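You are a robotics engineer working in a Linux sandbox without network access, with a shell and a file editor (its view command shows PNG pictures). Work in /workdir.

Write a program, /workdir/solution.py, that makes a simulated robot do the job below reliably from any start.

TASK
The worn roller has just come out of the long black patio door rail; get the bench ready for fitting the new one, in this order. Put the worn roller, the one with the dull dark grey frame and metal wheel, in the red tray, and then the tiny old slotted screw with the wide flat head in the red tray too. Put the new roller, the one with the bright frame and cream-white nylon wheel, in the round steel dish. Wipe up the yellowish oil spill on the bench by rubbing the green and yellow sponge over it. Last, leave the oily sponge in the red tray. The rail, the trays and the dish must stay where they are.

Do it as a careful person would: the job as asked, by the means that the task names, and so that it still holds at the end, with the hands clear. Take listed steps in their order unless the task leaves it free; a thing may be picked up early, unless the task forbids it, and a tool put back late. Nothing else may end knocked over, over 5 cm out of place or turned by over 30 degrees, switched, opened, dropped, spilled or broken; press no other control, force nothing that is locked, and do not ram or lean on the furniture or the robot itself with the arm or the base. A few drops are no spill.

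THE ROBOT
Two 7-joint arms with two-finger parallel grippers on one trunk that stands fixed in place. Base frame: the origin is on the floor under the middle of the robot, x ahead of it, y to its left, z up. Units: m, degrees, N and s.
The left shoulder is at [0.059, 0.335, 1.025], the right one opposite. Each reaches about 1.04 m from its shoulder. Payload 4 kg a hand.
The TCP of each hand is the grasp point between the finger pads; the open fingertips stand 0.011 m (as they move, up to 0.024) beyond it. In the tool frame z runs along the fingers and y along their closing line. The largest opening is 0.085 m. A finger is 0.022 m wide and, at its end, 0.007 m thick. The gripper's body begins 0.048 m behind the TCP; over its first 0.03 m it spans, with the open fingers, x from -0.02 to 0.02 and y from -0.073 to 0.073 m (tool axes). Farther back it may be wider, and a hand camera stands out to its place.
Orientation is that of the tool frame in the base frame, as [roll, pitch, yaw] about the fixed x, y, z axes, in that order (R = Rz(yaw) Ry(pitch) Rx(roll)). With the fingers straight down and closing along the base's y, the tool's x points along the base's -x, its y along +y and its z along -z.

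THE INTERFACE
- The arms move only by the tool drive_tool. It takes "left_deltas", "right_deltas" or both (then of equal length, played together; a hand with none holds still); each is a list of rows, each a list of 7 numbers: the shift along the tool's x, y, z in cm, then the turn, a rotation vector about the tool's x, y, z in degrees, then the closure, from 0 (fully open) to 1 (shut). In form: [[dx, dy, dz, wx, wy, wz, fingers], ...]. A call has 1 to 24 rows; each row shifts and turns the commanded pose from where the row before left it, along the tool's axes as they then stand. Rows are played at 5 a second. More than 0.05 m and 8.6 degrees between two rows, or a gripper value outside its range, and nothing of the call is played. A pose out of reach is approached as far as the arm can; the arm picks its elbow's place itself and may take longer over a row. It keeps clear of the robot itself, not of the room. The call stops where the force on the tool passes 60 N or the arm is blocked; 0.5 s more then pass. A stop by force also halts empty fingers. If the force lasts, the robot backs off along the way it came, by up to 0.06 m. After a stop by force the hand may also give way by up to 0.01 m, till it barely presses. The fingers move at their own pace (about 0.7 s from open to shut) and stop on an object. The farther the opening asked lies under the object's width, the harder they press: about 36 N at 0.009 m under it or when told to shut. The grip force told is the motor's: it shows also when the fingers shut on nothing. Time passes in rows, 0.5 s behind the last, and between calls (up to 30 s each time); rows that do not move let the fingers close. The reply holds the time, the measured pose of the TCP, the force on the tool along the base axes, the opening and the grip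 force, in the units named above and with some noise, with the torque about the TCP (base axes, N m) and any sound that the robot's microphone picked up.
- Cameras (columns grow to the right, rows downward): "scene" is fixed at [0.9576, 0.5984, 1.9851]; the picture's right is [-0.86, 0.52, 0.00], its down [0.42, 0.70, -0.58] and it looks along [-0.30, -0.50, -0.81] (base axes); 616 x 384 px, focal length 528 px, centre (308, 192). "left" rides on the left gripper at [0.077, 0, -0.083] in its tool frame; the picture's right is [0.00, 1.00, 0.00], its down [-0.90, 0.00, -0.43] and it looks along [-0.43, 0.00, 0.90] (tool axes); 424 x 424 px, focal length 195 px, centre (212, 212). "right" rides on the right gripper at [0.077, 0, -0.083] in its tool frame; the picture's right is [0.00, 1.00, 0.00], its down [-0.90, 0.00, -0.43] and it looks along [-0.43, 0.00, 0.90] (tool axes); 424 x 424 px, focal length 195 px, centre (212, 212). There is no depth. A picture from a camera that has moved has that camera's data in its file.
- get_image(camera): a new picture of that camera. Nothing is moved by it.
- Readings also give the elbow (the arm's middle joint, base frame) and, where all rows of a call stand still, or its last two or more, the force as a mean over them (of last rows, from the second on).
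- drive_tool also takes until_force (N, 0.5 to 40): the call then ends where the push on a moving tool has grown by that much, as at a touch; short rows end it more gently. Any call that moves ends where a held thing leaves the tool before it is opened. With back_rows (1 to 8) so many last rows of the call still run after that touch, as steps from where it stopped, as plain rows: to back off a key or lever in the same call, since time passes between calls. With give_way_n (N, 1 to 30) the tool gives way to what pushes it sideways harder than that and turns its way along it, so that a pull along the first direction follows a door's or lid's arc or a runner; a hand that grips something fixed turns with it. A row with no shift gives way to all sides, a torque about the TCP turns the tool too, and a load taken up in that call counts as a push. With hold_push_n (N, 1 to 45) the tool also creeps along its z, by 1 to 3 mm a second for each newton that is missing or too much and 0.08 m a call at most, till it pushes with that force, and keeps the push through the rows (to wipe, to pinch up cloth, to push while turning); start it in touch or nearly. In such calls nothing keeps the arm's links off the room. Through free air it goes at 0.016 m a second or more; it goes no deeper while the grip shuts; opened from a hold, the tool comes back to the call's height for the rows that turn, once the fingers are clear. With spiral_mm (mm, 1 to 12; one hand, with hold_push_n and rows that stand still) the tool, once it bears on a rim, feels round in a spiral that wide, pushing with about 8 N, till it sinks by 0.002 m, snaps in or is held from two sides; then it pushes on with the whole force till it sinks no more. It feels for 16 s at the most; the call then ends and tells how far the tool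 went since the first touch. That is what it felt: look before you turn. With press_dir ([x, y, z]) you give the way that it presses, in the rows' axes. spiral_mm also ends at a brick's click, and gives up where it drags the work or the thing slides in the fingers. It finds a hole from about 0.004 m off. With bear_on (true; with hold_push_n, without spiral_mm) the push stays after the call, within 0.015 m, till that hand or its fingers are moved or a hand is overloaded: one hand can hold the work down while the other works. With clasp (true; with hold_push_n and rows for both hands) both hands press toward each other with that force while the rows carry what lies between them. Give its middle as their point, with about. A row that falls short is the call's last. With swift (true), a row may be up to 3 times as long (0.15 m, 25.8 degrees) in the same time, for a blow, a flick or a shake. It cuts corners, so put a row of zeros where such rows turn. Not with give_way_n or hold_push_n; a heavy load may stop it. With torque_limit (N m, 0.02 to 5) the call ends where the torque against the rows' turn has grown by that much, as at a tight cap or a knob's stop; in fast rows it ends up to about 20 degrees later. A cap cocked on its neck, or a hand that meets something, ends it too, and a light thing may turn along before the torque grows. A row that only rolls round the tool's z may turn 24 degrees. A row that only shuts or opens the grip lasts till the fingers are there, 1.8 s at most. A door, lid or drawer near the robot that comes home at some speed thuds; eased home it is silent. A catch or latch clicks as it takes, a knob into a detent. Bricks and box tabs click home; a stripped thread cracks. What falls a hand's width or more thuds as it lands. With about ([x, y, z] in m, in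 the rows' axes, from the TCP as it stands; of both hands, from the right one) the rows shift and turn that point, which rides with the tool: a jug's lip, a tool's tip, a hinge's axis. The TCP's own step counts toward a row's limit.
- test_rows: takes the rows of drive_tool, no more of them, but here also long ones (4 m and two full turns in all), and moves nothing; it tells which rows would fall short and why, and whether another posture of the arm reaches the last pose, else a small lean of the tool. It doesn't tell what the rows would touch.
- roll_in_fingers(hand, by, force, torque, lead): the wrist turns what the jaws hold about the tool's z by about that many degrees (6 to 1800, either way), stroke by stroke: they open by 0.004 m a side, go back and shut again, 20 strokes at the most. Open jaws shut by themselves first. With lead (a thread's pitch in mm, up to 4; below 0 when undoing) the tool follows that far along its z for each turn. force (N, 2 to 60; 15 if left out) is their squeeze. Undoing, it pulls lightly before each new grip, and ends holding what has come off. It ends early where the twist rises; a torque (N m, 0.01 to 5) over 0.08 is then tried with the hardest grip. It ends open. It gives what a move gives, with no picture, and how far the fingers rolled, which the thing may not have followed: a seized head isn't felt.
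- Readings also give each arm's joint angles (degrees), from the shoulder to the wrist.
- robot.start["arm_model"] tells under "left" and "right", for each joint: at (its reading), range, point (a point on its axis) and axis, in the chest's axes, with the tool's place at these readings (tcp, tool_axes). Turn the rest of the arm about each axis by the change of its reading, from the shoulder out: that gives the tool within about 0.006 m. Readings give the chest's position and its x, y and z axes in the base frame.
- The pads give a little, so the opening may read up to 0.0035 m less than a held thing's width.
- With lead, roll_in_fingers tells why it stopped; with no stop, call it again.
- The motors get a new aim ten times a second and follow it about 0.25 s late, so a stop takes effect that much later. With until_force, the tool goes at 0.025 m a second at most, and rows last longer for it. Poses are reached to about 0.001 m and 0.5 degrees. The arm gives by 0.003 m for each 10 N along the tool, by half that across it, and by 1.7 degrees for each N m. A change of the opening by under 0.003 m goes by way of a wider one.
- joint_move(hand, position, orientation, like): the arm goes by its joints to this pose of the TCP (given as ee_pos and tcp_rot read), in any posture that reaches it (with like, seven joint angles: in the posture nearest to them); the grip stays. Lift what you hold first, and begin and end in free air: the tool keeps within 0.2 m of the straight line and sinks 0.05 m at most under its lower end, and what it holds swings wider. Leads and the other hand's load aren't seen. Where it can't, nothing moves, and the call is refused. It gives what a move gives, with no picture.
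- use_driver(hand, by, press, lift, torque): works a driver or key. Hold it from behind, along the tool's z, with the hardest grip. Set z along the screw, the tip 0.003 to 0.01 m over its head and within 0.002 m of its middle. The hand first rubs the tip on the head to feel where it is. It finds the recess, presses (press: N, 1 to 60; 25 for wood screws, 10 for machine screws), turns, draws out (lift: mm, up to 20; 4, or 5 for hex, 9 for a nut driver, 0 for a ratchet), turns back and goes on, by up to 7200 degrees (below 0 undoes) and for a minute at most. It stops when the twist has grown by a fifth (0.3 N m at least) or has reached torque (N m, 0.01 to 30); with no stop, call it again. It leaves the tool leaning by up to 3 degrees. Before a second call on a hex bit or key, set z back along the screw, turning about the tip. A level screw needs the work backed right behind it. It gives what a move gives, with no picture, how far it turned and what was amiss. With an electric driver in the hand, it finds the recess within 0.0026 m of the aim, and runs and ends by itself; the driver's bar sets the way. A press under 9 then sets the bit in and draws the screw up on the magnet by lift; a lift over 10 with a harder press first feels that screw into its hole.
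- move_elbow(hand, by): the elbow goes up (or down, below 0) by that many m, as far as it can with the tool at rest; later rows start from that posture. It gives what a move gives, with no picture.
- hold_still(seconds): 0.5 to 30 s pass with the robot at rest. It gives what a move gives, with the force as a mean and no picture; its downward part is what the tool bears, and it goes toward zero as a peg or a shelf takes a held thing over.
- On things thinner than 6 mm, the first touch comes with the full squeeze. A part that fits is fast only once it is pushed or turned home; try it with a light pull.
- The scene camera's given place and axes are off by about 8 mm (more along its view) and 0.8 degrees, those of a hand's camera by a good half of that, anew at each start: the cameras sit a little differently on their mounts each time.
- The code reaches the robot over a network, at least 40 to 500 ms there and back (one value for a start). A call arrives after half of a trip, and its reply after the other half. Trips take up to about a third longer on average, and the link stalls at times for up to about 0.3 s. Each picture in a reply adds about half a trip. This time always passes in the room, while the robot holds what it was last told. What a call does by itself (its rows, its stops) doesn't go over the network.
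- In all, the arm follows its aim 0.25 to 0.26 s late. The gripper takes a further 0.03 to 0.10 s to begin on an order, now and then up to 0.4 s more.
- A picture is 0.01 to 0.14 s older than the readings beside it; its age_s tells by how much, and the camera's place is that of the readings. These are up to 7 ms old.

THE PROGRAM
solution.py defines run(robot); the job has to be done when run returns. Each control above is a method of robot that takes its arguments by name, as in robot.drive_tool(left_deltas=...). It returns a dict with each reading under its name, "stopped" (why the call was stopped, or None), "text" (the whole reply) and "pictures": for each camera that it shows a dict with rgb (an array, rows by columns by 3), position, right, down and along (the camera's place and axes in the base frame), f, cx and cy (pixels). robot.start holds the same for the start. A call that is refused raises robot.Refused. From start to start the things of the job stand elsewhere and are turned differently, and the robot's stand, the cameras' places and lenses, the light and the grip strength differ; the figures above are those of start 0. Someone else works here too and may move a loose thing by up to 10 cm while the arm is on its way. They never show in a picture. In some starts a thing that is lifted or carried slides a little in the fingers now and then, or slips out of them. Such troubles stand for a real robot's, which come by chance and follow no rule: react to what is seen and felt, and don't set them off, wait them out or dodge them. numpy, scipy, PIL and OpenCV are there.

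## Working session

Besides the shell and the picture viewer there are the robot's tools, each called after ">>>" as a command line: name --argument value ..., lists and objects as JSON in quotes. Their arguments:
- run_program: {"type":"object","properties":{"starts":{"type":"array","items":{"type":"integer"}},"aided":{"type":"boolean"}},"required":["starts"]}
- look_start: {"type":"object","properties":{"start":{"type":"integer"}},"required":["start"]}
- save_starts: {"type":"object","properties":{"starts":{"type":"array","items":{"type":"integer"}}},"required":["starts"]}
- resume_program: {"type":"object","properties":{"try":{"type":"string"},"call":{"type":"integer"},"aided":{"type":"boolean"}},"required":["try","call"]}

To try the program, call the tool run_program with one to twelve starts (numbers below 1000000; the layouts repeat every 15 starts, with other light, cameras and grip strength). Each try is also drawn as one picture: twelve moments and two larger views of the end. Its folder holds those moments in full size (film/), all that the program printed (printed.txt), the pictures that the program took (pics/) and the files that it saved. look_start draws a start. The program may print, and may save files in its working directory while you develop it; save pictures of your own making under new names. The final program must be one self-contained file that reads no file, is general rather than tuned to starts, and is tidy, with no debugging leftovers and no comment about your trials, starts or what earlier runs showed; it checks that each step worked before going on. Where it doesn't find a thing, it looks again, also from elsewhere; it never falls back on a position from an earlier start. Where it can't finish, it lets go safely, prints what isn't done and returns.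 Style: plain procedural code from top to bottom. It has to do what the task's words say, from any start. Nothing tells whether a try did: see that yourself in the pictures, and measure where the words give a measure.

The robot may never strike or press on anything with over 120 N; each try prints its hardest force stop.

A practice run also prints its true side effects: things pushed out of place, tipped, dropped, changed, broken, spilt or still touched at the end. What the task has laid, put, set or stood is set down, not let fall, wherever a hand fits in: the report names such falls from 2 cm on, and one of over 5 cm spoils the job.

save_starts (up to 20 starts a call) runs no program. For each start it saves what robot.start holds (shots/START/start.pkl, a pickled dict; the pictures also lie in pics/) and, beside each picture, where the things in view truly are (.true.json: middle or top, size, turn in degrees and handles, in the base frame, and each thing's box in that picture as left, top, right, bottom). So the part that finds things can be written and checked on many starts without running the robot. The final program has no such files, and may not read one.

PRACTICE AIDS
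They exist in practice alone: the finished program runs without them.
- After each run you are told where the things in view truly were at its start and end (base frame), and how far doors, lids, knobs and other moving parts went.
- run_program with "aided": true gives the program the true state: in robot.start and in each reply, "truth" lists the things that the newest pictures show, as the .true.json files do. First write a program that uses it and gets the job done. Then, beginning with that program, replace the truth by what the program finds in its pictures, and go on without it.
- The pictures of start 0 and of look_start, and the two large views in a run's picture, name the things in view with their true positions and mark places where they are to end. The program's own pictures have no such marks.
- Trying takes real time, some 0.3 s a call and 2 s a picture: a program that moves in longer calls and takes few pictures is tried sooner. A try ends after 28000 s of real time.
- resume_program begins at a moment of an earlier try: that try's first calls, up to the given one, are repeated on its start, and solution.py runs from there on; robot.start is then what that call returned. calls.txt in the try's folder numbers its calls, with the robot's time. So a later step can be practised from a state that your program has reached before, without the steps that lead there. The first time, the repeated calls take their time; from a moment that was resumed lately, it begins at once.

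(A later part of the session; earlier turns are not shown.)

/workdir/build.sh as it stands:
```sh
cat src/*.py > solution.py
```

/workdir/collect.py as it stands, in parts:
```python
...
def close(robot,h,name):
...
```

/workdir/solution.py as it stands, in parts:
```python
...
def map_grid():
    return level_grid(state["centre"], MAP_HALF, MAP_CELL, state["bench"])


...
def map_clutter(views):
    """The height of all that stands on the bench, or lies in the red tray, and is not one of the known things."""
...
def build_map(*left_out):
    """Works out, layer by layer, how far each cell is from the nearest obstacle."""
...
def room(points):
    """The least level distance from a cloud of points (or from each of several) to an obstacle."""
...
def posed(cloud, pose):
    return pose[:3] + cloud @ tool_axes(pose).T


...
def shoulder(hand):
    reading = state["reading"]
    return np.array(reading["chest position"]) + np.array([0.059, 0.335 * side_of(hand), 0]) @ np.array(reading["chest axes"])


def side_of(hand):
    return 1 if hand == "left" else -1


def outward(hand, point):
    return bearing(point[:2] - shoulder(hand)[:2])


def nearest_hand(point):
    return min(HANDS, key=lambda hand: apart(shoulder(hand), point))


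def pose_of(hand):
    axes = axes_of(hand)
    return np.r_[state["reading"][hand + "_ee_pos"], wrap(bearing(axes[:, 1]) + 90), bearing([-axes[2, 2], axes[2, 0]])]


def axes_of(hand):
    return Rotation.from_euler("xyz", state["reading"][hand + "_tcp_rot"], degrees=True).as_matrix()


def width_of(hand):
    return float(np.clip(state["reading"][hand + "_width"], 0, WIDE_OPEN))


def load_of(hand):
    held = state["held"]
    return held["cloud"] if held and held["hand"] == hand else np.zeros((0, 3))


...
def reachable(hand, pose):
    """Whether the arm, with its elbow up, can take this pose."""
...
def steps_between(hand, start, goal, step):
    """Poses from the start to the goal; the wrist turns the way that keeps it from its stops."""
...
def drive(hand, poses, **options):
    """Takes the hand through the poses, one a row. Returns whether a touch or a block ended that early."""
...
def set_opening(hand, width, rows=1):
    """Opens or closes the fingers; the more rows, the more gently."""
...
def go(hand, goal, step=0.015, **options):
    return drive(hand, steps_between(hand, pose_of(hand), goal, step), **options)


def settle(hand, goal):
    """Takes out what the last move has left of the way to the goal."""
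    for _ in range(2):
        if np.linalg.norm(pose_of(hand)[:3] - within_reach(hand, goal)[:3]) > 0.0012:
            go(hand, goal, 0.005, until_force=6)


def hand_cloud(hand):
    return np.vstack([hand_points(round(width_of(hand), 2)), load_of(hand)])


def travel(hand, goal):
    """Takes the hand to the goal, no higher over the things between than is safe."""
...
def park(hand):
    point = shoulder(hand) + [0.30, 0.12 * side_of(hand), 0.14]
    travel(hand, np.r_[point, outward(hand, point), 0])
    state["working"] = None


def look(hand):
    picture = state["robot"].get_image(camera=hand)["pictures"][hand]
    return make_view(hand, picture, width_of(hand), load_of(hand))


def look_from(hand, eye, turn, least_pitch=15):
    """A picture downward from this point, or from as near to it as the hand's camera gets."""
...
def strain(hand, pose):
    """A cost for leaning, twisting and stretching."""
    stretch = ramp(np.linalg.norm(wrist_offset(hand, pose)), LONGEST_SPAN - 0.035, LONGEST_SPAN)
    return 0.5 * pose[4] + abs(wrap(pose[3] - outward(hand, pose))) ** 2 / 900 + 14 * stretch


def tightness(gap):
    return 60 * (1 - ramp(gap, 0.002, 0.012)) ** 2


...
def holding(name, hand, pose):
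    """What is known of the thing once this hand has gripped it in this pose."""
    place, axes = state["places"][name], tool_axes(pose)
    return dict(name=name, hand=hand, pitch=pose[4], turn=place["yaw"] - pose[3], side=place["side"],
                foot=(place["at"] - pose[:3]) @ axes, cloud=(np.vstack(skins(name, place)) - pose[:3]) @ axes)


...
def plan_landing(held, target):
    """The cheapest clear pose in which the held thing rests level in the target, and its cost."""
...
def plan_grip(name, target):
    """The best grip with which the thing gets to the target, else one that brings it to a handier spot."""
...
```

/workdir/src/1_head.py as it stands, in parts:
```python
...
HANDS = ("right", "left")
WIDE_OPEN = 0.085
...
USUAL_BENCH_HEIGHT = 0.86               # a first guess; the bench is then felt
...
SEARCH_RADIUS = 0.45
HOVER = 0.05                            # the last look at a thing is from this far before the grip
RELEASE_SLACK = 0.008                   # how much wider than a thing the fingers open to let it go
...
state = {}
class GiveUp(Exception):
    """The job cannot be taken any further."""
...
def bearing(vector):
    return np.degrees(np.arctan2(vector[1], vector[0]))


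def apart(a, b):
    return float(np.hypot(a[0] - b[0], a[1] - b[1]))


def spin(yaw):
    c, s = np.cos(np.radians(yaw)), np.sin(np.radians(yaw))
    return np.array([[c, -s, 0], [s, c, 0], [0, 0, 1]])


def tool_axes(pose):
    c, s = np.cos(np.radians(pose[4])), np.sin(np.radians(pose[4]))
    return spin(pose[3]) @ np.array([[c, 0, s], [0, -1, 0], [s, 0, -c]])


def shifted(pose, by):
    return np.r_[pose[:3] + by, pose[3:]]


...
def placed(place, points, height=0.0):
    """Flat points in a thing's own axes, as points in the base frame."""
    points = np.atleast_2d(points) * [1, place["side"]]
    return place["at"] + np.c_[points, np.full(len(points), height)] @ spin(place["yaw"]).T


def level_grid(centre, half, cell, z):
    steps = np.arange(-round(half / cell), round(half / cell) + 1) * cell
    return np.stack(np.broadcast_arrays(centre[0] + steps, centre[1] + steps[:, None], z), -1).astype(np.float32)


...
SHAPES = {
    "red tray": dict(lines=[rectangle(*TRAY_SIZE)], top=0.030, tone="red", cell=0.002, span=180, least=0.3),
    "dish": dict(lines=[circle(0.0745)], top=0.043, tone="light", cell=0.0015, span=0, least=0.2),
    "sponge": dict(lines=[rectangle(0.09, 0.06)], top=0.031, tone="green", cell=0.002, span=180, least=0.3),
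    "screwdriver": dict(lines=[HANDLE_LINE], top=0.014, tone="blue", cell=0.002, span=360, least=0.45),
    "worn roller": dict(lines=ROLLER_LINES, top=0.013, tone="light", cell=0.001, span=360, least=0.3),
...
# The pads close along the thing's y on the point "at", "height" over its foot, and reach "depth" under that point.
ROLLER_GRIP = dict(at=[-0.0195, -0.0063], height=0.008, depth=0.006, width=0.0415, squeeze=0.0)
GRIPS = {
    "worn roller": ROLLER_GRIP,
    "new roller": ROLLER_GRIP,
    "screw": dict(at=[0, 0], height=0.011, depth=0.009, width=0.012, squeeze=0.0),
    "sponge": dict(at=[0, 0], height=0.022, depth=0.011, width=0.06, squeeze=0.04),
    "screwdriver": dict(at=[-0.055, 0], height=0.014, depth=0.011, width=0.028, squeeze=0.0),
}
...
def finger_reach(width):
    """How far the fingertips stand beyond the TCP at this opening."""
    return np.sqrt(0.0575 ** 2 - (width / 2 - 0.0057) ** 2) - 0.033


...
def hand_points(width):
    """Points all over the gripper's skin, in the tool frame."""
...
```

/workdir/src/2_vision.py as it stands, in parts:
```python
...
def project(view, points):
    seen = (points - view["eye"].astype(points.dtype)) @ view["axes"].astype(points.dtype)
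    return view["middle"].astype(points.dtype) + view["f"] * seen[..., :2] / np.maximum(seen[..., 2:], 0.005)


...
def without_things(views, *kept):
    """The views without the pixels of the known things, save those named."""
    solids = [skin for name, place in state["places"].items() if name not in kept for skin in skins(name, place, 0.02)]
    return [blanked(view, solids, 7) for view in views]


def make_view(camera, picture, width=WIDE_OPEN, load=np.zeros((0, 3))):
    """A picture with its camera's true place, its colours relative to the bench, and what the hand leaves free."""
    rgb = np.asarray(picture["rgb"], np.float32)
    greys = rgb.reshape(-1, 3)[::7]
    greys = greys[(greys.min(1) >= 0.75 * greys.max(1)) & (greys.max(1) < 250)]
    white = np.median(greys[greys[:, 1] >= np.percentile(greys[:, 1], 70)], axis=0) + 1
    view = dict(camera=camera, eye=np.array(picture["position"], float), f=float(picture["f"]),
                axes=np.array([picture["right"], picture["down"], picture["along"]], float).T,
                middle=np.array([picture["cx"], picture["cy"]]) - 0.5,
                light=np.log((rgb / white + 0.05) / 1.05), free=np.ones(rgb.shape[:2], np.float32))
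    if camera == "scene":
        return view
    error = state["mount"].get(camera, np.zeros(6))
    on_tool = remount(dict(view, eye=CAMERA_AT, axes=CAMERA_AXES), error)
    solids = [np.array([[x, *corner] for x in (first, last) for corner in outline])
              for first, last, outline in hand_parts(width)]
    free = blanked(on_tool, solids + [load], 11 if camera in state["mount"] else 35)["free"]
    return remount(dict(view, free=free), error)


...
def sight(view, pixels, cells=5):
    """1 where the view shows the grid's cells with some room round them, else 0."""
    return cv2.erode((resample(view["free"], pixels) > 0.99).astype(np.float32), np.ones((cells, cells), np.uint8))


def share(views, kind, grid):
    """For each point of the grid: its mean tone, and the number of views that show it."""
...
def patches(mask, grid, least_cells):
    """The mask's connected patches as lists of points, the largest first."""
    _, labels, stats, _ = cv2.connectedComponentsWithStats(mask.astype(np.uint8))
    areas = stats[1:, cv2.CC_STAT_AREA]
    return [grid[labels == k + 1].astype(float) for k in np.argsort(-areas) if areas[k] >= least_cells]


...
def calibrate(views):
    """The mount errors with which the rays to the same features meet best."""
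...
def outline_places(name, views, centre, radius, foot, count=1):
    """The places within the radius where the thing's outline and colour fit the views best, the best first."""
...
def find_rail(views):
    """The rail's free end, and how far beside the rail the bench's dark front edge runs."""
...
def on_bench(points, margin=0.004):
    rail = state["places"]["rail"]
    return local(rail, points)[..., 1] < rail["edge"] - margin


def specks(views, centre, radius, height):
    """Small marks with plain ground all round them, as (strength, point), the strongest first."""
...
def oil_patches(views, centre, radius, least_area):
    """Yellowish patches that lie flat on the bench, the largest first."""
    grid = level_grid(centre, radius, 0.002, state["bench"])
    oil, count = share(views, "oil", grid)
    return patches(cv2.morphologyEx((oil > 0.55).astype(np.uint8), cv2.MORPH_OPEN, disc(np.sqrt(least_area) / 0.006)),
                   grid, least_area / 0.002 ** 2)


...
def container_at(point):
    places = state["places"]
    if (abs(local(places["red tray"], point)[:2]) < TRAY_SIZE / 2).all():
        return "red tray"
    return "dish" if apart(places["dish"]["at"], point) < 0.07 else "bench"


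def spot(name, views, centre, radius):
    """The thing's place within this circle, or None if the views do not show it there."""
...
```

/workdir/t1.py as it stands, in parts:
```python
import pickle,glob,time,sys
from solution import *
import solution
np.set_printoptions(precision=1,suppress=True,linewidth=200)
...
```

```bash
cd /workdir && cat > src/6_look.py <<'E'
# ---------------------------------------------------------------- getting to know the bench

def find_work_area():
    """The middle of the work and the way the bench faces, roughly, from the fixed camera."""
    ahead = np.array([0.65, 0.0, state["bench"]])
    state.update(centre=ahead, facing=0.0)
    view = make_view("scene", state["robot"].get_image(camera="scene")["pictures"]["scene"])
    for tray in outline_places("red tray", [view], ahead, 0.85, state["bench"]):
        spills = [patch.mean(0) for patch in oil_patches([view], tray["at"], 0.4, 0.001)]
        state["centre"] = min(spills, key=lambda point: apart(point, tray["at"]), default=(tray["at"] + ahead) / 2)
        toward = bearing(state["centre"])
        state["facing"] = toward + (tray["yaw"] - toward + 45) % 90 - 45


def survey(height):
    """Pictures of the whole work area by both hands."""
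    views = []
    for hand in HANDS:
        side = side_of(hand)
        set_opening(hand, WIDE_OPEN)
        for ahead, aside, turn, pitch in SURVEY:
            eye = state["centre"] + spin(state["facing"]) @ [ahead, side * aside - 0.01, height]
            views.append(look_from(hand, eye, side * turn, pitch))
    return views


def guess_bench_height(views):
    """The bench height at which the views agree best on the red tray's rim."""
    grid = level_grid(state["centre"], SEARCH_RADIUS, 0.005, state["bench"])
    for patch in patches(share(views, "red", grid)[0] > 0.6, grid, 100)[:1]:
        fits = [fit for rise in np.arange(-0.06, 0.061, 0.005)
                for fit in outline_places("red tray", views, patch.mean(0), 0.06, state["bench"] + rise)]
        if fits:
            return max(fits, key=lambda fit: fit["score"])["at"][2]
    return state["bench"]


def find_things(views):
    """Notes where everything is. Returns the names of what the views do not show."""
    state["centre"][2] = state["bench"]
    centre, places = state["centre"], state["places"]
    fixtures = {name: next((place for place in outline_places(name, views, centre, SEARCH_RADIUS, state["bench"])
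                            if place["score"] > SHAPES[name]["least"]), None) for name in ("red tray", "dish")}
    fixtures["rail"] = find_rail(views)
    if not all(fixtures.values()):
        return [name for name, place in fixtures.items() if not place]
    places.clear()
    places.update(fixtures)
    for name in ("sponge", "screwdriver", "new roller", "worn roller"):
        place = spot(name, views, centre, SEARCH_RADIUS)
        if place:
            places[name] = place
    spills = oil_patches(without_things(views), centre, 0.25, 0.0006)
    missing = [name for name in ("sponge", "new roller", "worn roller") if name not in places] + ["oil spill"] * (not spills)
    if not missing:
        state["spill"] = min(spills, key=lambda patch: apart(patch.mean(0), centre))
        state["clutter"] = map_clutter(views)
        state["marks"] = [point for strength, point in specks(without_things(views), centre, SEARCH_RADIUS, centre[2] + 0.01)
                          if strength > 0.016]
        build_map()
    return missing


def feel_bench():
    """The bench's height, by touching it where it is bare."""
    hand, grid = state["working"], map_grid()
    space = state["map"][1].copy()
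    for point in state["marks"] + [state["spill"].mean(0)]:
        space = np.minimum(space, np.linalg.norm(grid - point, axis=-1) - 0.04)
    space[(np.linalg.norm(grid - shoulder(hand), axis=-1) > 0.68) | ~on_bench(grid, 0.08)] = 0
    worth = np.minimum(space, 0.06) - 0.02 * np.linalg.norm(grid - state["centre"], axis=-1)
    point = grid.reshape(-1, 3)[worth.argmax()] + finger_reach(0) * UP
    touch = np.r_[point, outward(hand, point), 0]
    state["opening"][hand] = 0.0
    travel(hand, shifted(touch, 0.02 * UP))
    if not go(hand, shifted(touch, -0.025 * UP), 0.0025, until_force=4):
        raise GiveUp("the bench is not where it was seen")
    height = pose_of(hand)[2] - finger_reach(0)
    go(hand, shifted(touch, 0.07 * UP), 0.03)
    return height


def get_to_know_bench():
    for hand in HANDS:
        park(hand)
    find_work_area()
    views = [make_view(hand, state["robot"].start["pictures"][hand]) for hand in HANDS]
    for height in (0.27, 0.34, 0.23):
        views += survey(height)
        for _ in range(2):
            state["mount"] = {}
            state["mount"] = calibrate([make_view(view["camera"], view["picture"]) for view in views])
            views = [make_view(view["camera"], view["picture"]) for view in views]
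            before, state["bench"] = state["bench"], guess_bench_height(views[2:])
            if abs(before - state["bench"]) < 0.012:
                break
        missing = find_things(views[2:])
        if not missing:
            state["bench"] = feel_bench()
            missing = find_things(views[2:])
        if not missing:
            return
    raise GiveUp("not found: " + ", ".join(missing))


def look_round(point, height, turns):
    """Pictures of this point from several sides."""
    hand = state["working"]
    if hand is None or apart(shoulder(hand), point) > 0.75:
        hand = nearest_hand(point)
    build_map()
    views = []
    for turn in turns:
        offset = spin(outward(hand, point) + turn) @ [0.3 * height, 0, height]
        views.append(look_from(hand, np.r_[point[:2], state["bench"]] + offset, turn / 2))
    return views


def search(name, centre):
    """Finds a thing anew that is not where it was last seen: first round about, then all over the bench."""
    state["places"].pop(name, None)
    views = look_round(centre, 0.24, (-80, 80))
    place = spot(name, views, centre, 0.19)
    for height in (0.27, 0.22):
        if not place:
            views += survey(height)
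            place = spot(name, views, centre, 0.19) or spot(name, views, state["centre"], SEARCH_RADIUS)
    if place:
        state["places"][name] = place
    return bool(place)


def identify_screw():
    """Looks closely at the specks of the first look round, till one proves to be the screw."""
    marks = list(state["marks"])
    for k, mark in enumerate(marks[:4]):
        views = look_round(mark, 0.19, (-80, 80))
        state["marks"] = marks[:k] + marks[k + 1:]
        heads = [spot("screw", [view], mark, 0.012) for view in views]
        if all(head and head["score"] for head in heads) and apart(heads[0]["at"], heads[1]["at"]) < 0.003:
            state["places"]["screw"] = heads[0]
            return True
        state["marks"] = marks
        place = spot("screw", views, mark, 0.12)
        if place:
            state["places"]["screw"] = place
            return True
    return False


E
cat > src/7_task.py <<'E'
# ---------------------------------------------------------------- picking up and setting down

def close_on(name, grip):
    """Goes in from the hovering pose, grips and lifts. Returns whether the thing is held."""
    hand, pose, way, wanted = grip["hand"], grip["pose"], grip["way"], GRIPS[name]
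    set_opening(hand, grip["opening"])
    go(hand, shifted(pose, HOVER * way))
    bumped = go(hand, shifted(pose, 0.02 * way), 0.005, until_force=5)
    if not bumped:
        settle(hand, shifted(pose, 0.02 * way))
        bumped = go(hand, pose, 0.004, until_force=4)
    if bumped and np.linalg.norm(pose_of(hand)[:3] - pose[:3]) < 0.004:
        bumped = go(hand, shifted(pose_of(hand), 0.004 * way))
    if not bumped:
        set_opening(hand, wanted["squeeze"], 4)
        width = width_of(hand)
        if wanted["least"] < width < wanted["width"] + 0.008:
            state["held"] = dict(holding(name, hand, pose_of(hand)), **{"least width": min(wanted["least"], width - 0.004)})
            state["places"].pop(name)
            go(hand, shifted(pose_of(hand), 0.003 * UP + HOVER * way), 0.01)
            return True
        set_opening(hand, grip["opening"])
    go(hand, shifted(pose, HOVER * way))
    return False


def pick_up(name, target):
    """Ends with the thing in a hand. Returns where that hand is to take it."""
    views = []
    for _ in range(24):
        place = state["places"][name]
        grip = plan_grip(name, target)
        if not grip:
            raise GiveUp(f"no grip on the {name}")
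        hand, pose = grip["hand"], grip["pose"]
        if len(views) == 2:
            if close_on(name, grip):
                return grip["goal"]
            views = []
            continue
        build_map()
        lookout = shifted(pose, HOVER * grip["way"])
        if not views:
            lookout = shifted(lookout, 0.03 * UP - 0.035 * tool_axes(pose)[:, 2])
        set_opening(hand, WIDE_OPEN if room(posed(hand_points(WIDE_OPEN), lookout)) > 0.005 else grip["opening"])
        travel(hand, lookout)
        view = look(hand)
        if sight(without_things([view], name, container_at(place["at"]))[0], project(view, place["at"][None, None] + 0.012 * UP), 1) or name != "screw":
            seen = spot(name, [view], place["at"], 0.015)
        else:
            seen = place
        if seen:
            views.append(view)
            state["places"][name] = spot(name, views, seen["at"], 0.008) or seen
        elif search(name, place["at"]):
            views = []
        else:
            raise GiveUp(f"the {name} is not to be seen")
    raise GiveUp(f"the {name} could not be gripped")


def set_down(pose):
    """Lowers the held thing till it rests, lets go and draws back. Returns where it was left."""
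    held = state["held"]
    hand, name = held["hand"], held["name"]
    travel(hand, shifted(pose, 0.045 * UP))
    settle(hand, shifted(pose, 0.045 * UP))
    go(hand, shifted(pose, 0.012 * UP), 0.005, until_force=4) or go(hand, shifted(pose, -0.004 * UP), 0.002, until_force=3)
    here = pose_of(hand)
    place = dict(at=posed(held["foot"], here), yaw=here[3] + held["turn"], side=held["side"], score=0.0)
    state["held"] = None
    set_opening(hand, GRIPS[name]["width"] + RELEASE_SLACK, 3)
    state["places"][name] = place
    go(hand, shifted(here, 0.06 * UP), 0.012)
    return place


def deliver(target):
    """Carries the held thing to the target, which is looked at once more, and sets it down there."""
    held = state["held"]
    hand = held["hand"]
    for _ in range(3):
        build_map()
        pose = plan_landing(held, target)[0]
        if pose is None:
            break
        if target == "bench":
            return set_down(pose)
        travel(hand, shifted(pose, 0.075 * UP))
        known = state["places"][target]
        seen = spot(target, [look(hand)], known["at"], 0.12)
        if not seen or apart(seen["at"], known["at"]) < 0.006:
            return set_down(pose)
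        state["places"][target] = seen
    raise GiveUp(f"no room for the {held['name']}")


def rests_in(name, target):
    """Looks whether the thing lies in the target."""
    hand, place = state["working"], state["places"][name]
    set_opening(hand, WIDE_OPEN)
    seen = spot(name, [look(hand)], place["at"], 0.035)
    if seen:
        state["places"][name] = seen
    elif not search(name, place["at"]):
        raise GiveUp(f"the {name} is not to be seen")
    return container_at(state["places"][name]["at"]) == target


def move_to(name, target):
    for _ in range(6):
        deliver(pick_up(name, target))
        if rests_in(name, target):
            return
    raise GiveUp(f"the {name} did not get into the {target}")


def wipe():
    held = state["held"]
    hand = held["hand"]
    build_map()
    (x, y), size, yaw = cv2.minAreaRect(state["spill"][:, :2].astype(np.float32))
    area = dict(at=np.array([x, y, state["bench"]]), yaw=yaw + 90 * (size[1] > size[0]), side=1)
    corners = placed(area, np.array([[0, 0], [1, 0], [-1, 0], [-1, 1], [1, 1], [1, -1], [-1, -1], [0, 0]])
                     * [max(size) / 2, min(size) / 3])
    best, best_cost = None, np.inf
    for heading in np.arange(0, 360, 15):
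        load = held["cloud"] @ tool_axes([0, 0, 0, heading, held["pitch"]]).T
        poses = [np.r_[corner - np.r_[load.mean(0)[:2], load[:, 2].min()], heading, held["pitch"]] for corner in corners]
        if all(reachable(hand, pose) for pose in poses):
            gap = min(room(posed(hand_cloud(hand), pose) + 0.003 * UP) for pose in poses)
            cost = strain(hand, poses[0]) + tightness(gap - 0.01)
            if cost < best_cost:
                best, best_cost = poses, cost
    travel(hand, shifted(best[0], 0.02 * UP))
    go(hand, shifted(best[0], -0.008 * UP), 0.002, until_force=4)
    down = pose_of(hand)[2] - best[0][2]
    route = [shifted(pose, down * UP) for a, b in zip(best, best[1:]) for pose in steps_between(hand, a, b, 0.012)]
    drive(hand, route, hold_push_n=6, press_dir=(-UP @ axes_of(hand)).tolist())
    go(hand, shifted(best[0], 0.06 * UP))


def run(robot):
    state.update(robot=robot, reading=robot.start, mount={}, bench=USUAL_BENCH_HEIGHT, places={}, map=None, held=None,
                 working=None, opening=dict.fromkeys(HANDS, WIDE_OPEN), marks=[])
    try:
        get_to_know_bench()
        move_to("worn roller", "red tray")
        if identify_screw():
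            move_to("screw", "red tray")
        move_to("new roller", "dish")
        pick_up("sponge", "red tray")
        wipe()
        deliver("red tray")
        rests_in("sponge", "red tray")
    except GiveUp as reason:
        print("Stopped:", reason)
    park(state["working"])
E
cat > debug.py <<'E'


# ---- development wrapper
import pickle as _pk, time as _t, traceback as _tb
_L=[]; _F=[None]; _D=[0]
def _fmt(x):
    if isinstance(x,np.ndarray): return np.array2string(x,precision=4,suppress_small=True,max_line_width=300) if x.size<9 else f'<{x.shape}>'
    if isinstance(x,dict):
        if 'light' in x: return 'v%s'%x['picture'].get('n','')
        return '{'+' '.join(f'{k}={_fmt(v)}' for k,v in x.items())+'}'
    if isinstance(x,(list,tuple)): return '['+','.join(_fmt(v) for v in x[:5])+']'
    if isinstance(x,(float,np.floating)): return f'{x:.4g}'
    return str(x)
def _log(*a):
    _F[0].write('  '*_D[0]+' '.join(a)+'\n'); _F[0].flush()
def _trace(n,pre):
    f=globals()[n]
    def g(*a,**k):
        if pre: _log('>',n,*map(_fmt,a))
        _D[0]+=1; t=_t.time()
        try: r=f(*a,**k)
        finally: _D[0]-=1
        _log('<',n,*([] if pre else map(_fmt,a)),'=>',_fmt(r),'(%.1fs)'%(_t.time()-t) if _t.time()-t>3 else '')
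        if n=='find_things': _log('   places',_fmt(state['places']),_fmt(state['marks']))
        return r
    globals()[n]=g
for _n in 'spot specks plan_grip guess_bench_height feel_bench find_things brightness travel oil_left oil_patches plan_drag lump'.split():
    if _n in globals(): _trace(_n,False)
for _n in 'search identify_screw close_on pick_up set_down deliver rests_in move_to wipe rub drag_nearer sweep_under_rail sweep recover check_load'.split():
    if _n in globals(): _trace(_n,True)
class _R:
    def __init__(s,r): s.r=r; s.start=r.start; s.Refused=r.Refused; s.n=0
    def get_image(s,camera):
        o=s.r.get_image(camera=camera); s.n+=1; p=o['pictures'][camera]
        p.update(n=len(_L),cam=camera,truth=o.get('truth'),call=s.n)
        if camera!='scene': p.update(width=width_of(camera),load=load_of(camera),pose=pose_of(camera))
        p['state']=_pk.dumps({k:v for k,v in state.items() if k not in('robot','map','reading','clutter','survey')})
        p['reading']={k:v for k,v in state['reading'].items() if k!='pictures'}
        _L.append(p); _log(f'#{s.n} pic v{p["n"]}',camera); return o
    def __getattr__(s,name):
        def f(**k):
            o=getattr(s.r,name)(**k); s.n+=1
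            h='left' if 'left_deltas' in k or k.get('hand')=='left' else 'right'
            if h+'_ee_pos' in o:
                _log(f'#{s.n}',name[:5],h,str(len(k.get(h+'_deltas',[]))),' '.join(f'{a}={b}' for a,b in k.items() if a in('until_force','hold_push_n')),'t',str(o['time']),str(o[h+'_ee_pos']),'F',str(o[h+'_wrist_force']),'w',str(o[h+'_width']),'g',str(o[h+'_grasp_force']),str(o['stopped'] or '')[:110],*[f'{a}:{b}' for a,b in o.items() if 'sound' in a or 'heard' in a])
            return o
        return f
_run=run
def run(robot):
    _L.clear(); _F[0]=open('trace.txt','w'); _D[0]=0
    try: _run(_R(robot))
    except Exception: print(_tb.format_exc()[-900:])
    finally:
        _pk.dump(dict(pics=_L,state={k:v for k,v in state.items() if k not in('robot','map','reading','survey')}),open('dbg.pkl','wb')); _F[0].close()
E
python - <<'E'
s=open('/workdir/src/1_head.py').read()
s=s.replace("width=0.0415, squeeze=0.0","width=0.0415, squeeze=0.0, least=0.02").replace("width=0.012, squeeze=0.0","width=0.012, squeeze=0.0, least=0.002").replace("squeeze=0.04","squeeze=0.04, least=0.03").replace("width=0.028, squeeze=0.0","width=0.028, squeeze=0.0, least=0.015")
s=s.replace("UP = np","""# Where the left camera goes for the look round (the right one mirrors it): ahead, aside, turn, pitch.
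SURVEY = [(-0.2, 0.23, 45, 25), (0.02, 0.26, -45, 15), (0.21, 0.18, 0, 30), (0.01, 0.05, 60, 15), (-0.19, 0.04, -10, 35)]
UP = np""")
open('/workdir/src/1_head.py','w').write(s)
s=open('/workdir/src/2_vision.py').read()
s=s.replace("view = dict(camera=camera, eye","view = dict(camera=camera, picture=picture, eye")
open('/workdir/src/2_vision.py','w').write(s)
E
echo 'cat src/*.py debug.py > solution.py; cat src/*.py > clean.py' > build.sh; sh build.sh; python -c "import solution"; sed -i 's/from solution import/from clean import/; s/^import solution/import clean/' t1.py
```

```text
(no output)
```

>>> run_program --starts '[0]'

```text
start 0: the program ran to its end; ended at 229 s after 103 calls; force stops 0; side effects: sponge was laid on the spill, not wiped over it; picture: runs/009_start0/film.png
truly, at the start (base frame, m): worn door roller middle [0.518, 0.133, 0.918], turned -70.0 degrees; red scrap tray middle [0.73, 0.22, 0.875], turned -90.0 degrees; new nylon roller middle [0.809, -0.09, 0.867], turned 63.0 degrees; parts dish middle [0.526, -0.133, 0.882], turned 87.0 degrees; sponge middle [0.77, 0.07, 0.876]; worn wheel at the rail's vice end middle [0.502, 0.149, 0.918], turned to 0.0 degrees (shut 0.0, open 360.0); deck board offcut middle [0.538, 0.284, 0.872], turned -90.0 degrees; driver chuck middle [0.503, -0.379, 0.885], turned to -0.0 degrees (shut 0.0, open 360.0); patio door rail middle [0.529, 0.52, 0.898], turned -90.0 degrees; torque collar middle [0.501, -0.406, 0.885], turned to 80.0 degrees (shut 0.0, open 240.0)
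truly, at the end (base frame, m): worn door roller middle [0.726, 0.204, 0.871], turned -1.0 degrees; red scrap tray middle [0.73, 0.22, 0.875], turned -90.0 degrees; new nylon roller middle [0.809, -0.09, 0.867], turned 63.0 degrees; parts dish middle [0.526, -0.133, 0.882], turned 87.0 degrees; sponge middle [0.77, 0.07, 0.876]; direction switch middle [0.469, -0.456, 0.885], slid to 0.014 (shut 0.0, open 0.014); torque collar middle [0.501, -0.406, 0.885], turned to 80.0 degrees (shut 0.0, open 240.0); patio door rail middle [0.529, 0.52, 0.898], turned -90.0 degrees; driver chuck middle [0.503, -0.379, 0.885], turned to -0.0 degrees (shut 0.0, open 360.0); cordless driver middle [0.549, -0.47, 0.885], turned 86.0 degrees; driver trigger middle [0.539, -0.444, 0.885], slid to -0.0 (shut 0.0, open 0.008); deck board offcut middle [0.538, 0.284, 0.872], turned -90.0 degrees; orange-latched battery middle [0.633, -0.476, 0.885], turned 86.0 degrees; orange front battery latch middle [0.643, -0.448, 0.885], turned to -0.0 degrees (shut 0.0, open 7.0)
truly, parts that move: worn wheel at the rail's vice end turns from 0 (shut) to 360 (open) degrees: 0 at the start, 0 to 2.6 on the way, 2.5 at the end; driver chuck turns from 0 (shut) to 360 (open) degrees: -0 at the start, -0 to -0 on the way, -0 at the end; torque collar turns from 0 (shut) to 240 (open) degrees: 80 at the start, 80 to 80 on the way, 80 at the end; direction switch slides from 0 (shut) to 14 (open) mm: 14 at the start, 14 to 14 on the way, 14 at the end; driver trigger slides from 0 (shut) to 8 (open) mm: -0 at the start, -0 to -0 on the way, -0 at the end; orange front battery latch turns from 0 (shut) to 7 (open) degrees: -0 at the start, -0 to -0 on the way, -0 at the end; nylon roller wheel turns from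 0 (shut) to 360 (open) degrees: -0 at the start, -0 to -0 on the way, -0 at the end; pliers handle turns from 0 (shut) to 26 (open) degrees: 11 at the start, 11 to 11 on the way, 11 at the end
Stopped: no grip on the screw
```

```bash
cd /workdir && tail -n +45 runs/009_start0/trace.txt | cut -c1-230
```

```text
  < spot new roller [v1,v2,v3,v4,v5] [ 0.6575 -0.0065  0.86  ] 0.45 => {at=[ 0.8094 -0.091   0.86  ] side=1 score=0.3918 yaw=61.59} (3.8s)
    < brightness [v1,v2,v3,v4,v5] {at=[0.5181 0.1319 0.912 ] side=1 score=0.3455 yaw=-70.65} => -1.025 
  < spot worn roller [v1,v2,v3,v4,v5] [ 0.6575 -0.0065  0.86  ] 0.45 => {at=[0.5181 0.1319 0.912 ] side=1 score=0.3455 yaw=-70.65} (3.9s)
  < oil_patches [v1,v2,v3,v4,v5] [ 0.6575 -0.0065  0.86  ] 0.25 0.0006 => [<(797, 3)>] 
  < specks [v1,v2,v3,v4,v5] [ 0.6575 -0.0065  0.86  ] 0.45 0.87 => [[0.05823,[ 0.7375 -0.0815  0.87  ]],[0.01888,[0.6705 0.0325 0.87  ]],[0.01383,[ 1.0465 -0.2005  0.87  ]],[0.01378,[1.0505 0.0325 0.87  ]],[0.01327,[ 1.0555 -0.200
< find_things [v1,v2,v3,v4,v5] => [] (12.5s)
   places {red tray={at=[0.7295 0.2185 0.86  ] side=1 score=0.5926 yaw=90.03} dish={at=[ 0.5262 -0.1325  0.86  ] side=1 score=0.4902 yaw=0} rail={at=[0.5286 0.0991 0.86  ] yaw=89.72 side=1 edge=0.078} sponge={at=[0.7714 0.0686 0.8
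    #27 drive left 10  t 70.5 [0.5686, -0.002, 0.9029] F [0.3, 0.2, -0.3] w 0.0 g 29.2 
  < travel left [  0.5695  -0.0025   0.9042 -33.482    0.    ] => True (19.7s)
  #28 drive left 18 until_force=4 t 73.3 [0.5701, -0.003, 0.8839] F [-0.6, 0.1, -0.2] w 0.0 g 29.2 stopped in row 11 (left hand): the force on the tool changed by as much as was asked; the commanded pose now l
  #29 drive left 3  t 74.7 [0.5688, -0.0022, 0.9554] F [-0.1, 0.4, -0.1] w 0.0 g 28.9 
< feel_bench => 0.8597 (26.3s)
  < spot sponge [v1,v2,v3,v4,v5] [ 0.6575 -0.0065  0.8597] 0.45 => {at=[0.7713 0.0686 0.8597] side=1 score=0.4919 yaw=89.72} 
  < spot screwdriver [v1,v2,v3,v4,v5] [ 0.6575 -0.0065  0.8597] 0.45 => {at=[ 0.7995 -0.1948  0.8597] side=1 score=0.7244 yaw=172.7} 
    < brightness [v1,v2,v3,v4,v5] {at=[ 0.8096 -0.0911  0.8597] side=1 score=0.3879 yaw=61.48} => -0.07698 
  < spot new roller [v1,v2,v3,v4,v5] [ 0.6575 -0.0065  0.8597] 0.45 => {at=[ 0.8096 -0.0911  0.8597] side=1 score=0.3879 yaw=61.48} (3.4s)
    < brightness [v1,v2,v3,v4,v5] {at=[0.518  0.1319 0.9117] side=1 score=0.3441 yaw=-70.66} => -1.032 
  < spot worn roller [v1,v2,v3,v4,v5] [ 0.6575 -0.0065  0.8597] 0.45 => {at=[0.518  0.1319 0.9117] side=1 score=0.3441 yaw=-70.66} (3.5s)
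  < oil_patches [v1,v2,v3,v4,v5] [ 0.6575 -0.0065  0.8597] 0.25 0.0006 => [<(796, 3)>] 
  < specks [v1,v2,v3,v4,v5] [ 0.6575 -0.0065  0.8597] 0.45 0.8697 => [[0.05839,[ 0.7375 -0.0815  0.8697]],[0.01892,[0.6705 0.0325 0.8697]],[0.01455,[1.0515 0.0315 0.8697]],[0.01351,[ 1.0465 -0.2005  0.8697]],[0.01268,[ 1.0555 -0.2
< find_things [v1,v2,v3,v4,v5] => [] (11.4s)
   places {red tray={at=[0.7295 0.2185 0.8597] side=1 score=0.5943 yaw=90.02} dish={at=[ 0.5263 -0.1325  0.8597] side=1 score=0.4804 yaw=0} rail={at=[0.5286 0.0997 0.8597] yaw=89.63 side=1 edge=0.078} sponge={at=[0.7713 0.0686 0.8
> move_to worn roller red tray
  > pick_up worn roller red tray
    < plan_grip worn roller red tray => {hand=left pose=[  0.5056   0.1482   0.9362 -70.6563   0.    ] opening=0.0695 way=[-0. -0.  1.] cost=4.413 goal=red tray} 
    #30 drive left 3  t 89.2 [0.5689, -0.0021, 0.9552] F [0.5, 0.9, -0.8] w 0.0852 g 0.1 
      #31 drive left 6  t 91.1 [0.5046, 0.1492, 1.0493] F [-0.5, -0.2, 0.5] w 0.0852 g 0.1 
    < travel left [  0.5056   0.1482   1.0512 -70.6563   0.    ] => True 
    #32 pic v11 left
      < brightness [v11] {at=[0.5181 0.132  0.9117] side=1 score=0.4734 yaw=-70.64} => -0.8286 
    < spot worn roller [v11] [0.518  0.1319 0.9117] 0.015 => {at=[0.5181 0.132  0.9117] side=1 score=0.4734 yaw=-70.64} 
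      < brightness [v11] {at=[0.5181 0.132  0.9117] side=1 score=0.4721 yaw=-70.68} => -0.8289 
    < spot worn roller [v11] [0.5181 0.132  0.9117] 0.008 => {at=[0.5181 0.132  0.9117] side=1 score=0.4721 yaw=-70.68} 
    < plan_grip worn roller red tray => {hand=left pose=[  0.5057   0.1483   0.9362 -70.6834   0.    ] opening=0.0695 way=[-0. -0.  1.] cost=2.564 goal=red tray} 
      #33 drive left 3  t 94.0 [0.5057, 0.1471, 0.9857] F [-0.3, 0.1, 0.1] w 0.0852 g 0.1 
    < travel left [  0.5057   0.1483   0.9862 -70.6834   0.    ] => True 
    #34 pic v12 left
      < brightness [v12] {at=[0.518  0.1325 0.9117] side=1 score=0.4584 yaw=-70.16} => -0.9623 
    < spot worn roller [v12] [0.5181 0.132  0.9117] 0.015 => {at=[0.518  0.1325 0.9117] side=1 score=0.4584 yaw=-70.16} 
      < brightness [v11,v12] {at=[0.5181 0.1322 0.9117] side=1 score=0.4607 yaw=-70.53} => -0.8972 
    < spot worn roller [v11,v12] [0.518  0.1325 0.9117] 0.008 => {at=[0.5181 0.1322 0.9117] side=1 score=0.4607 yaw=-70.53} 
    < plan_grip worn roller red tray => {hand=left pose=[  0.5056   0.1485   0.9362 -70.5296   0.    ] opening=0.0695 way=[-0. -0.  1.] cost=2.546 goal=red tray} 
    > close_on worn roller {hand=left pose=[  0.5056   0.1485   0.9362 -70.5296   0.    ] opening=0.0695 way=[-0. -0.  1.] cost=2.546 goal=red tray}
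      #35 drive left 3  t 96.9 [0.5057, 0.147, 0.9862] F [1.0, 0.3, 0.6] w 0.069 g 0.0 
      #36 drive left 1  t 97.8 [0.5054, 0.1482, 0.9862] F [0.3, -0.2, 0.1] w 0.069 g 0.1 
      #37 drive left 7 until_force=5 t 100.0 [0.5062, 0.1492, 0.9569] F [-0.2, 0.2, 0.2] w 0.069 g 0.0 
      #38 drive left 6 until_force=4 t 101.9 [0.5052, 0.1482, 0.9355] F [0.4, -0.1, -0.3] w 0.069 g 0.2 
      #39 drive left 6  t 104.2 [0.5053, 0.148, 0.9359] F [0.9, 0.5, -0.2] w 0.0415 g 33.9 
      #40 drive left 6  t 106.1 [0.5057, 0.1481, 0.989] F [-0.5, -0.6, -0.8] w 0.0415 g 34.4 
    < close_on => True (14.6s)
  < pick_up => red tray (41.1s)
  > deliver red tray
      #41 drive left 11  t 109.3 [0.7087, 0.1985, 0.9607] F [0.3, -0.1, -1.0] w 0.0415 g 34.9 
    < travel left [  0.708    0.1981   0.9619 360.0172   0.2   ] => True (5.8s)
    #42 pic v13 left
    < spot red tray [v13] [0.7295 0.2185 0.8597] 0.12 => None 
    > set_down [  0.708    0.1981   0.8869 360.0172   0.2   ]
        #43 drive left 2  t 110.8 [0.7068, 0.1991, 0.9321] F [0.2, 0.3, -1.5] w 0.0413 g 33.8 
      < travel left [  0.708    0.1981   0.9319 360.0172   0.2   ] => True 
      #44 drive left 1 until_force=6 t 111.8 [0.7086, 0.1978, 0.9318] F [-0.6, 0.2, -1.7] w 0.0413 g 34.1 
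      #45 drive left 7 until_force=4 t 113.9 [0.7076, 0.197, 0.8981] F [-0.2, 0.8, -0.5] w 0.0413 g 34.4 
      #46 drive left 8 until_force=3 t 115.9 [0.7074, 0.1974, 0.8919] F [-0.1, 0.5, 0.6] w 0.0413 g 34.3 stopped in row 6 (left hand): the force on the tool changed by as much as was asked; the commanded pose now li
      #47 drive left 5  t 117.6 [0.7073, 0.1973, 0.8916] F [0.0, 0.1, 0.0] w 0.0491 g 0.1 
      #48 drive left 6  t 119.5 [0.7072, 0.1959, 0.9506] F [-0.4, 0.0, 0.6] w 0.0491 g 0.1 
    < set_down => {at=[0.7265 0.2041 0.8676] yaw=-0.3302 side=1 score=0} (14.5s)
  < deliver => {at=[0.7265 0.2041 0.8676] yaw=-0.3302 side=1 score=0} (21.7s)
  > rests_in worn roller red tray
    #49 drive left 3  t 121.2 [0.7068, 0.1967, 0.9503] F [-0.7, -0.3, -0.7] w 0.0852 g 0.1 
    #50 pic v14 left
      < brightness [v14] {at=[0.7228 0.2037 0.8597] side=1 score=0.4213 yaw=-0.08293} => -1.162 
    < spot worn roller [v14] [0.7265 0.2041 0.8676] 0.035 => {at=[0.725  0.2033 0.8627] side=1 score=0.4634 yaw=-0.4179} 
  < rests_in => True (3.7s)
< move_to => None (66.5s)
> identify_screw
      #51 drive left 14  t 125.3 [0.3617, 0.4561, 1.1663] F [0.2, 0.2, 0.1] w 0.0852 g 0.1 
    < travel left [ 0.3592  0.455   1.1648 21.8014  0.    ] => True (5.2s)
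    #52 drive right 15  t 129.2 [0.7195, -0.1089, 0.9514] F [0.1, -0.6, -0.1] w 0.0854 g 0.0 
  < travel right [  0.718   -0.1092   0.9496 -23.8801  15.    ] => True (9.4s)
  #53 pic v15 right
    #54 drive right 13  t 132.9 [0.7027, -0.0743, 0.948] F [0.5, -0.2, -0.3] w 0.0854 g 0.0 
  < travel right [ 0.7046 -0.0733  0.9496 64.8675 15.    ] => True (3.1s)
  #55 pic v16 right
    < specks [v15] [ 0.7375 -0.0815  0.8697] 0.012 0.8697 => [[0.04965,[ 0.7375 -0.0825  0.8697]]] 
  < spot screw [v15] [ 0.7375 -0.0815  0.8697] 0.012 => {at=[ 0.737  -0.081   0.8597] side=1 score=0.305 yaw=102.2} 
    < specks [v16] [ 0.7375 -0.0815  0.8697] 0.012 0.8697 => [[0.03133,[ 0.7375 -0.0805  0.8697]]] 
  < spot screw [v16] [ 0.7375 -0.0815  0.8697] 0.012 => {at=[ 0.7366 -0.0797  0.8597] side=1 score=0.3763 yaw=102.3} 
< identify_screw => True (15.0s)
> move_to screw red tray
  > pick_up screw red tray
    < plan_grip screw red tray => {hand=left pose=[  0.7302  -0.077    0.8884 329.6273  30.    ] opening=0.04 way=[-0.4314  0.2528  0.866 ] cost=23 goal=red tray} 
        #56 drive right 15  t 140.0 [0.3608, -0.454, 1.1647] F [-0.7, 0.3, -0.6] w 0.0854 g 0.1 
      < travel right [  0.3592  -0.455    1.1648 -21.8014   0.    ] => True (8.6s)
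      #57 drive left 17  t 144.1 [0.694, -0.0548, 0.9889] F [-0.9, -0.1, 0.1] w 0.0852 g 0.1 
    < travel left [  0.6935  -0.0556   0.992  329.6273  30.    ] => True (14.9s)
    #58 pic v17 left
      < specks [v17] [ 0.737  -0.081   0.8597] 0.015 0.8697 => [[0.0476,[ 0.736  -0.083   0.8697]]] 
    < spot screw [v17] [ 0.737  -0.081   0.8597] 0.015 => {at=[ 0.7373 -0.0813  0.8597] side=1 score=0.5568 yaw=104.4} 
      < specks [v17] [ 0.7373 -0.0813  0.8597] 0.008 0.8697 => [[0.04751,[ 0.7363 -0.0833  0.8697]]] 
    < spot screw [v17] [ 0.7373 -0.0813  0.8597] 0.008 => {at=[ 0.7373 -0.0813  0.8597] side=1 score=0.5505 yaw=104.6} 
    < plan_grip screw red tray => {hand=left pose=[  0.7305  -0.0772   0.8884 329.6273  30.    ] opening=0.04 way=[-0.4314  0.2528  0.866 ] cost=15.02 goal=red tray} 
      #59 drive left 3  t 147.9 [0.7099, -0.0641, 0.9332] F [0.2, 0.0, 0.1] w 0.0852 g 0.0 
    < travel left [  0.7089  -0.0646   0.9317 329.6273  30.    ] => True (3.8s)
    #60 pic v18 left
      < specks [v18] [ 0.7373 -0.0813  0.8597] 0.015 0.8697 => [[0.03172,[ 0.7363 -0.0813  0.8697]]] 
    < spot screw [v18] [ 0.7373 -0.0813  0.8597] 0.015 => {at=[ 0.7369 -0.0816  0.8597] side=1 score=0.475 yaw=101.9} 
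      < specks [v17,v18] [ 0.7369 -0.0816  0.8597] 0.008 0.8697 => [[0.03842,[ 0.7359 -0.0816  0.8697]]] 
    < spot screw [v17,v18] [ 0.7369 -0.0816  0.8597] 0.008 => {at=[ 0.737  -0.0815  0.8597] side=1 score=0.4781 yaw=102.5} 
    < plan_grip screw red tray => {hand=left pose=[  0.7302  -0.0775   0.8884 329.6273  30.    ] opening=0.04 way=[-0.4314  0.2528  0.866 ] cost=15.01 goal=red tray} 
    > close_on screw {hand=left pose=[  0.7302  -0.0775   0.8884 329.6273  30.    ] opening=0.04 way=[-0.4314  0.2528  0.866 ] cost=15.01 goal=red tray}
      #61 drive left 3  t 152.0 [0.7098, -0.064, 0.9333] F [0.5, 1.3, -0.3] w 0.0405 g 0.1 
      #62 drive left 1  t 152.9 [0.7081, -0.0648, 0.932] F [0.6, -0.2, 0.0] w 0.0405 g 0.1 
      #63 drive left 7 until_force=5 t 155.1 [0.7213, -0.0728, 0.9062] F [0.2, 0.2, 0.0] w 0.0405 g 0.1 
      #64 drive left 6 until_force=4 t 157.0 [0.7301, -0.0767, 0.8881] F [-0.4, 0.8, 0.6] w 0.0405 g 0.1 
      #65 drive left 6  t 159.5 [0.7303, -0.0767, 0.8883] F [0.7, 0.1, 0.4] w 0.0113 g 34.6 
      #66 drive left 6  t 161.4 [0.7104, -0.0637, 0.9343] F [-0.5, 0.5, -0.5] w 0.0113 g 34.8 
    < close_on => True (18.2s)
  < pick_up => red tray (46.2s)
  > deliver red tray
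      #67 drive left 10  t 164.5 [0.7563, 0.1992, 0.9679] F [0.2, -0.4, -0.3] w 0.0113 g 35.5 
    < travel left [  0.7573   0.1993   0.9663 360.0172  30.2003] => True (5.6s)
    #68 pic v19 left
    < spot red tray [v19] [0.7295 0.2185 0.8597] 0.12 => None 
    > set_down [  0.7573   0.1993   0.8913 360.0172  30.2003]
        #69 drive left 3  t 166.2 [0.7574, 0.1982, 0.9354] F [-0.7, -0.1, 0.7] w 0.0113 g 35.4 
      < travel left [  0.7573   0.1993   0.9363 360.0172  30.2003] => True 
      #70 drive left 1 until_force=6 t 167.1 [0.7581, 0.199, 0.9369] F [0.9, -1.0, -1.0] w 0.0113 g 34.7 
      #71 drive left 7 until_force=4 t 169.2 [0.7566, 0.1992, 0.9028] F [0.0, -0.2, 0.6] w 0.0113 g 34.7 
      #72 drive left 8 until_force=3 t 171.6 [0.7581, 0.1997, 0.8922] F [-0.8, -0.3, 1.3] w 0.0113 g 34.5 stopped in row 8 (left hand): the force on the tool changed by as much as was asked; the commanded pose now li
      #73 drive left 5  t 173.7 [0.758, 0.1994, 0.8924] F [0.6, 0.0, 0.0] w 0.0204 g 0.0 
      #74 drive left 5  t 175.5 [0.7566, 0.2001, 0.9529] F [-0.3, 0.0, -0.7] w 0.0204 g 0.0 
    < set_down => {at=[0.7663 0.1989 0.8636] yaw=132.5 side=1 score=0} (17.4s)
  < deliver => {at=[0.7663 0.1989 0.8636] yaw=132.5 side=1 score=0} (24.5s)
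  > rests_in screw red tray
    #75 drive left 3  t 177.4 [0.7567, 0.1999, 0.9517] F [-0.1, 0.8, -0.1] w 0.0847 g 0.0 
    #76 pic v20 left
      < specks [v20] [0.7663 0.1989 0.8636] 0.035 0.8697 => [[0.003834,[0.7963 0.2169 0.8697]],[0.003342,[0.7963 0.2019 0.8697]],[0.002384,[0.7963 0.1829 0.8697]]] 
    < spot screw [v20] [0.7663 0.1989 0.8636] 0.035 => None 
    > search screw [0.7663 0.1989 0.8636]
        #77 drive left 9  t 180.4 [0.7359, 0.1706, 0.9994] F [-0.2, 0.2, -0.4] w 0.0847 g 0.0 
      < travel left [  0.7359   0.171    0.9996 -56.4226  15.    ] => True 
      #78 pic v21 left
        #79 drive left 14  t 184.2 [0.7495, 0.2369, 1.0011] F [0.1, 0.0, 0.0] w 0.0847 g 0.1 
      < travel left [ 0.7484  0.2361  0.9996 34.6347 15.    ] => True (4.1s)
      #80 pic v22 left
        < specks [v21,v22] [0.7663 0.1989 0.8636] 0.19 0.8697 => [[0.01063,[0.6313 0.2249 0.8697]],[0.008977,[0.6783 0.0389 0.8697]],[0.008384,[0.6703 0.0399 0.8697]],[0.007972,[0.7713 0.1379 0.8697]],[0.00763,[0.8243 0.0399 0.869
      < spot screw [v21,v22] [0.7663 0.1989 0.8636] 0.19 => None 
          #81 drive left 13  t 188.0 [0.3588, 0.4533, 1.1673] F [1.7, -0.8, 0.4] w 0.0847 g 0.2 
        < travel left [ 0.3592  0.455   1.1648 21.8014  0.    ] => True (5.0s)
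        #82 drive right 8  t 190.8 [0.4285, -0.2271, 1.0241] F [-0.7, -0.4, 0.3] w 0.0854 g 0.0 
      < travel right [  0.4282  -0.2279   1.0219 -32.4771  25.    ] => True (8.3s)
      #83 pic v23 right
        #84 drive right 13  t 194.5 [0.642, -0.3178, 1.0286] F [0.6, 0.1, -0.2] w 0.0854 g 0.0 
      < travel right [ 0.6438 -0.3173  1.0296 50.4052 15.    ] => True (3.2s)
      #85 pic v24 right
        #86 drive right 7  t 197.1 [0.8437, -0.2016, 1.0207] F [-0.2, 0.1, 0.8] w 0.0854 g 0.0 
      < travel right [ 0.8427 -0.2007  1.0193  9.7255 30.    ] => True 
      #87 pic v25 right
        #88 drive right 8  t 199.9 [0.6238, -0.0367, 1.0309] F [-0.8, -0.1, -0.4] w 0.0854 g 0.0 
      < travel right [  0.6248  -0.0353   1.0296 -36.1816  15.    ] => True 
      #89 pic v26 right
        #90 drive right 13  t 203.6 [0.4565, -0.0643, 1.0151] F [-0.5, 0.5, 0.2] w 0.0854 g 0.2 
      < travel right [ 0.4564 -0.0673  1.0175 44.2971 35.    ] => True (3.1s)
      #91 pic v27 right
          #92 drive right 12  t 207.1 [0.3608, -0.4561, 1.1651] F [-0.8, -0.1, 0.1] w 0.0854 g 0.0 
        < travel right [  0.3592  -0.455    1.1648 -21.8014   0.    ] => True 
        #93 drive left 9  t 210.3 [0.43, 0.1996, 1.0201] F [-0.8, -0.1, -0.2] w 0.0847 g 0.1 
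      < travel left [ 0.4268  0.1972  1.0219 28.0283 25.    ] => True (5.8s)
      #94 pic v28 left
        #95 drive left 12  t 213.8 [0.6451, 0.287, 1.0299] F [-0.2, 0.4, -0.3] w 0.0847 g 0.1 
      < travel left [  0.6459   0.286    1.0296 -53.4188  15.    ] => True 
      #96 pic v29 left
        #97 drive left 7  t 216.2 [0.8413, 0.168, 1.0214] F [0.6, 0.2, -0.5] w 0.0847 g 0.0 
      < travel left [  0.8428   0.1688   1.0193 -11.9778  30.    ] => True 
      #98 pic v30 left
        #99 drive left 8  t 218.9 [0.6247, 0.0046, 1.0283] F [-0.1, 0.5, 0.8] w 0.0847 g 0.1 
      < travel left [ 0.6234  0.0042  1.0296 33.6399 15.    ] => True 
      #100 pic v31 left
        #101 drive left 13  t 222.5 [0.4589, 0.0344, 1.0164] F [0.2, 0.3, -0.4] w 0.0847 g 0.0 
      < travel left [  0.457    0.0348   1.0175 -47.3486  35.    ] => True (4.2s)
      #102 pic v32 left
        < specks [v21,v22,v23,v24,v25] [0.7663 0.1989 0.8636] 0.19 0.8697 => [[0.01631,[0.6743 0.0329 0.8697]],[0.006709,[0.7713 0.1389 0.8697]],[0.006354,[0.8243 0.0399 0.8697]],[0.005985,[0.7963 0.1699 0.8697]],[0.005924,[0.6873
      < spot screw [v21,v22,v23,v24,v25] [0.7663 0.1989 0.8636] 0.19 => None 
        < specks [v21,v22,v23,v24,v25] [ 0.6575 -0.0065  0.8597] 0.45 0.8697 => [[0.02995,[0.9545 0.1005 0.8697]],[0.02064,[0.6735 0.0315 0.8697]],[0.01746,[1.0525 0.0335 0.8697]],[0.01442,[0.9715 0.0265 0.8697]],[0.0125,[1.0255 0
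        < specks [v21,v22,v23,v24,v25] [0.9545 0.1005 0.8697] 0.01 0.8637 => [[0.03189,[0.9575 0.0985 0.8637]]] 
      < spot screw [v21,v22,v23,v24,v25] [ 0.6575 -0.0065  0.8597] 0.45 => {at=[0.9575 0.0985 0.8597] yaw=0 side=1 score=0} 
    < search => True (58.2s)
  < rests_in => False (62.2s)
  > pick_up screw red tray
    < plan_grip screw red tray => None 
  #103 drive left 13  t 228.6 [0.3587, 0.4555, 1.1662] F [-0.3, 0.2, 1.0] w 0.0847 g 0.0 
< travel left [ 0.3592  0.455   1.1648 21.8014  0.    ] => True (5.2s)
```

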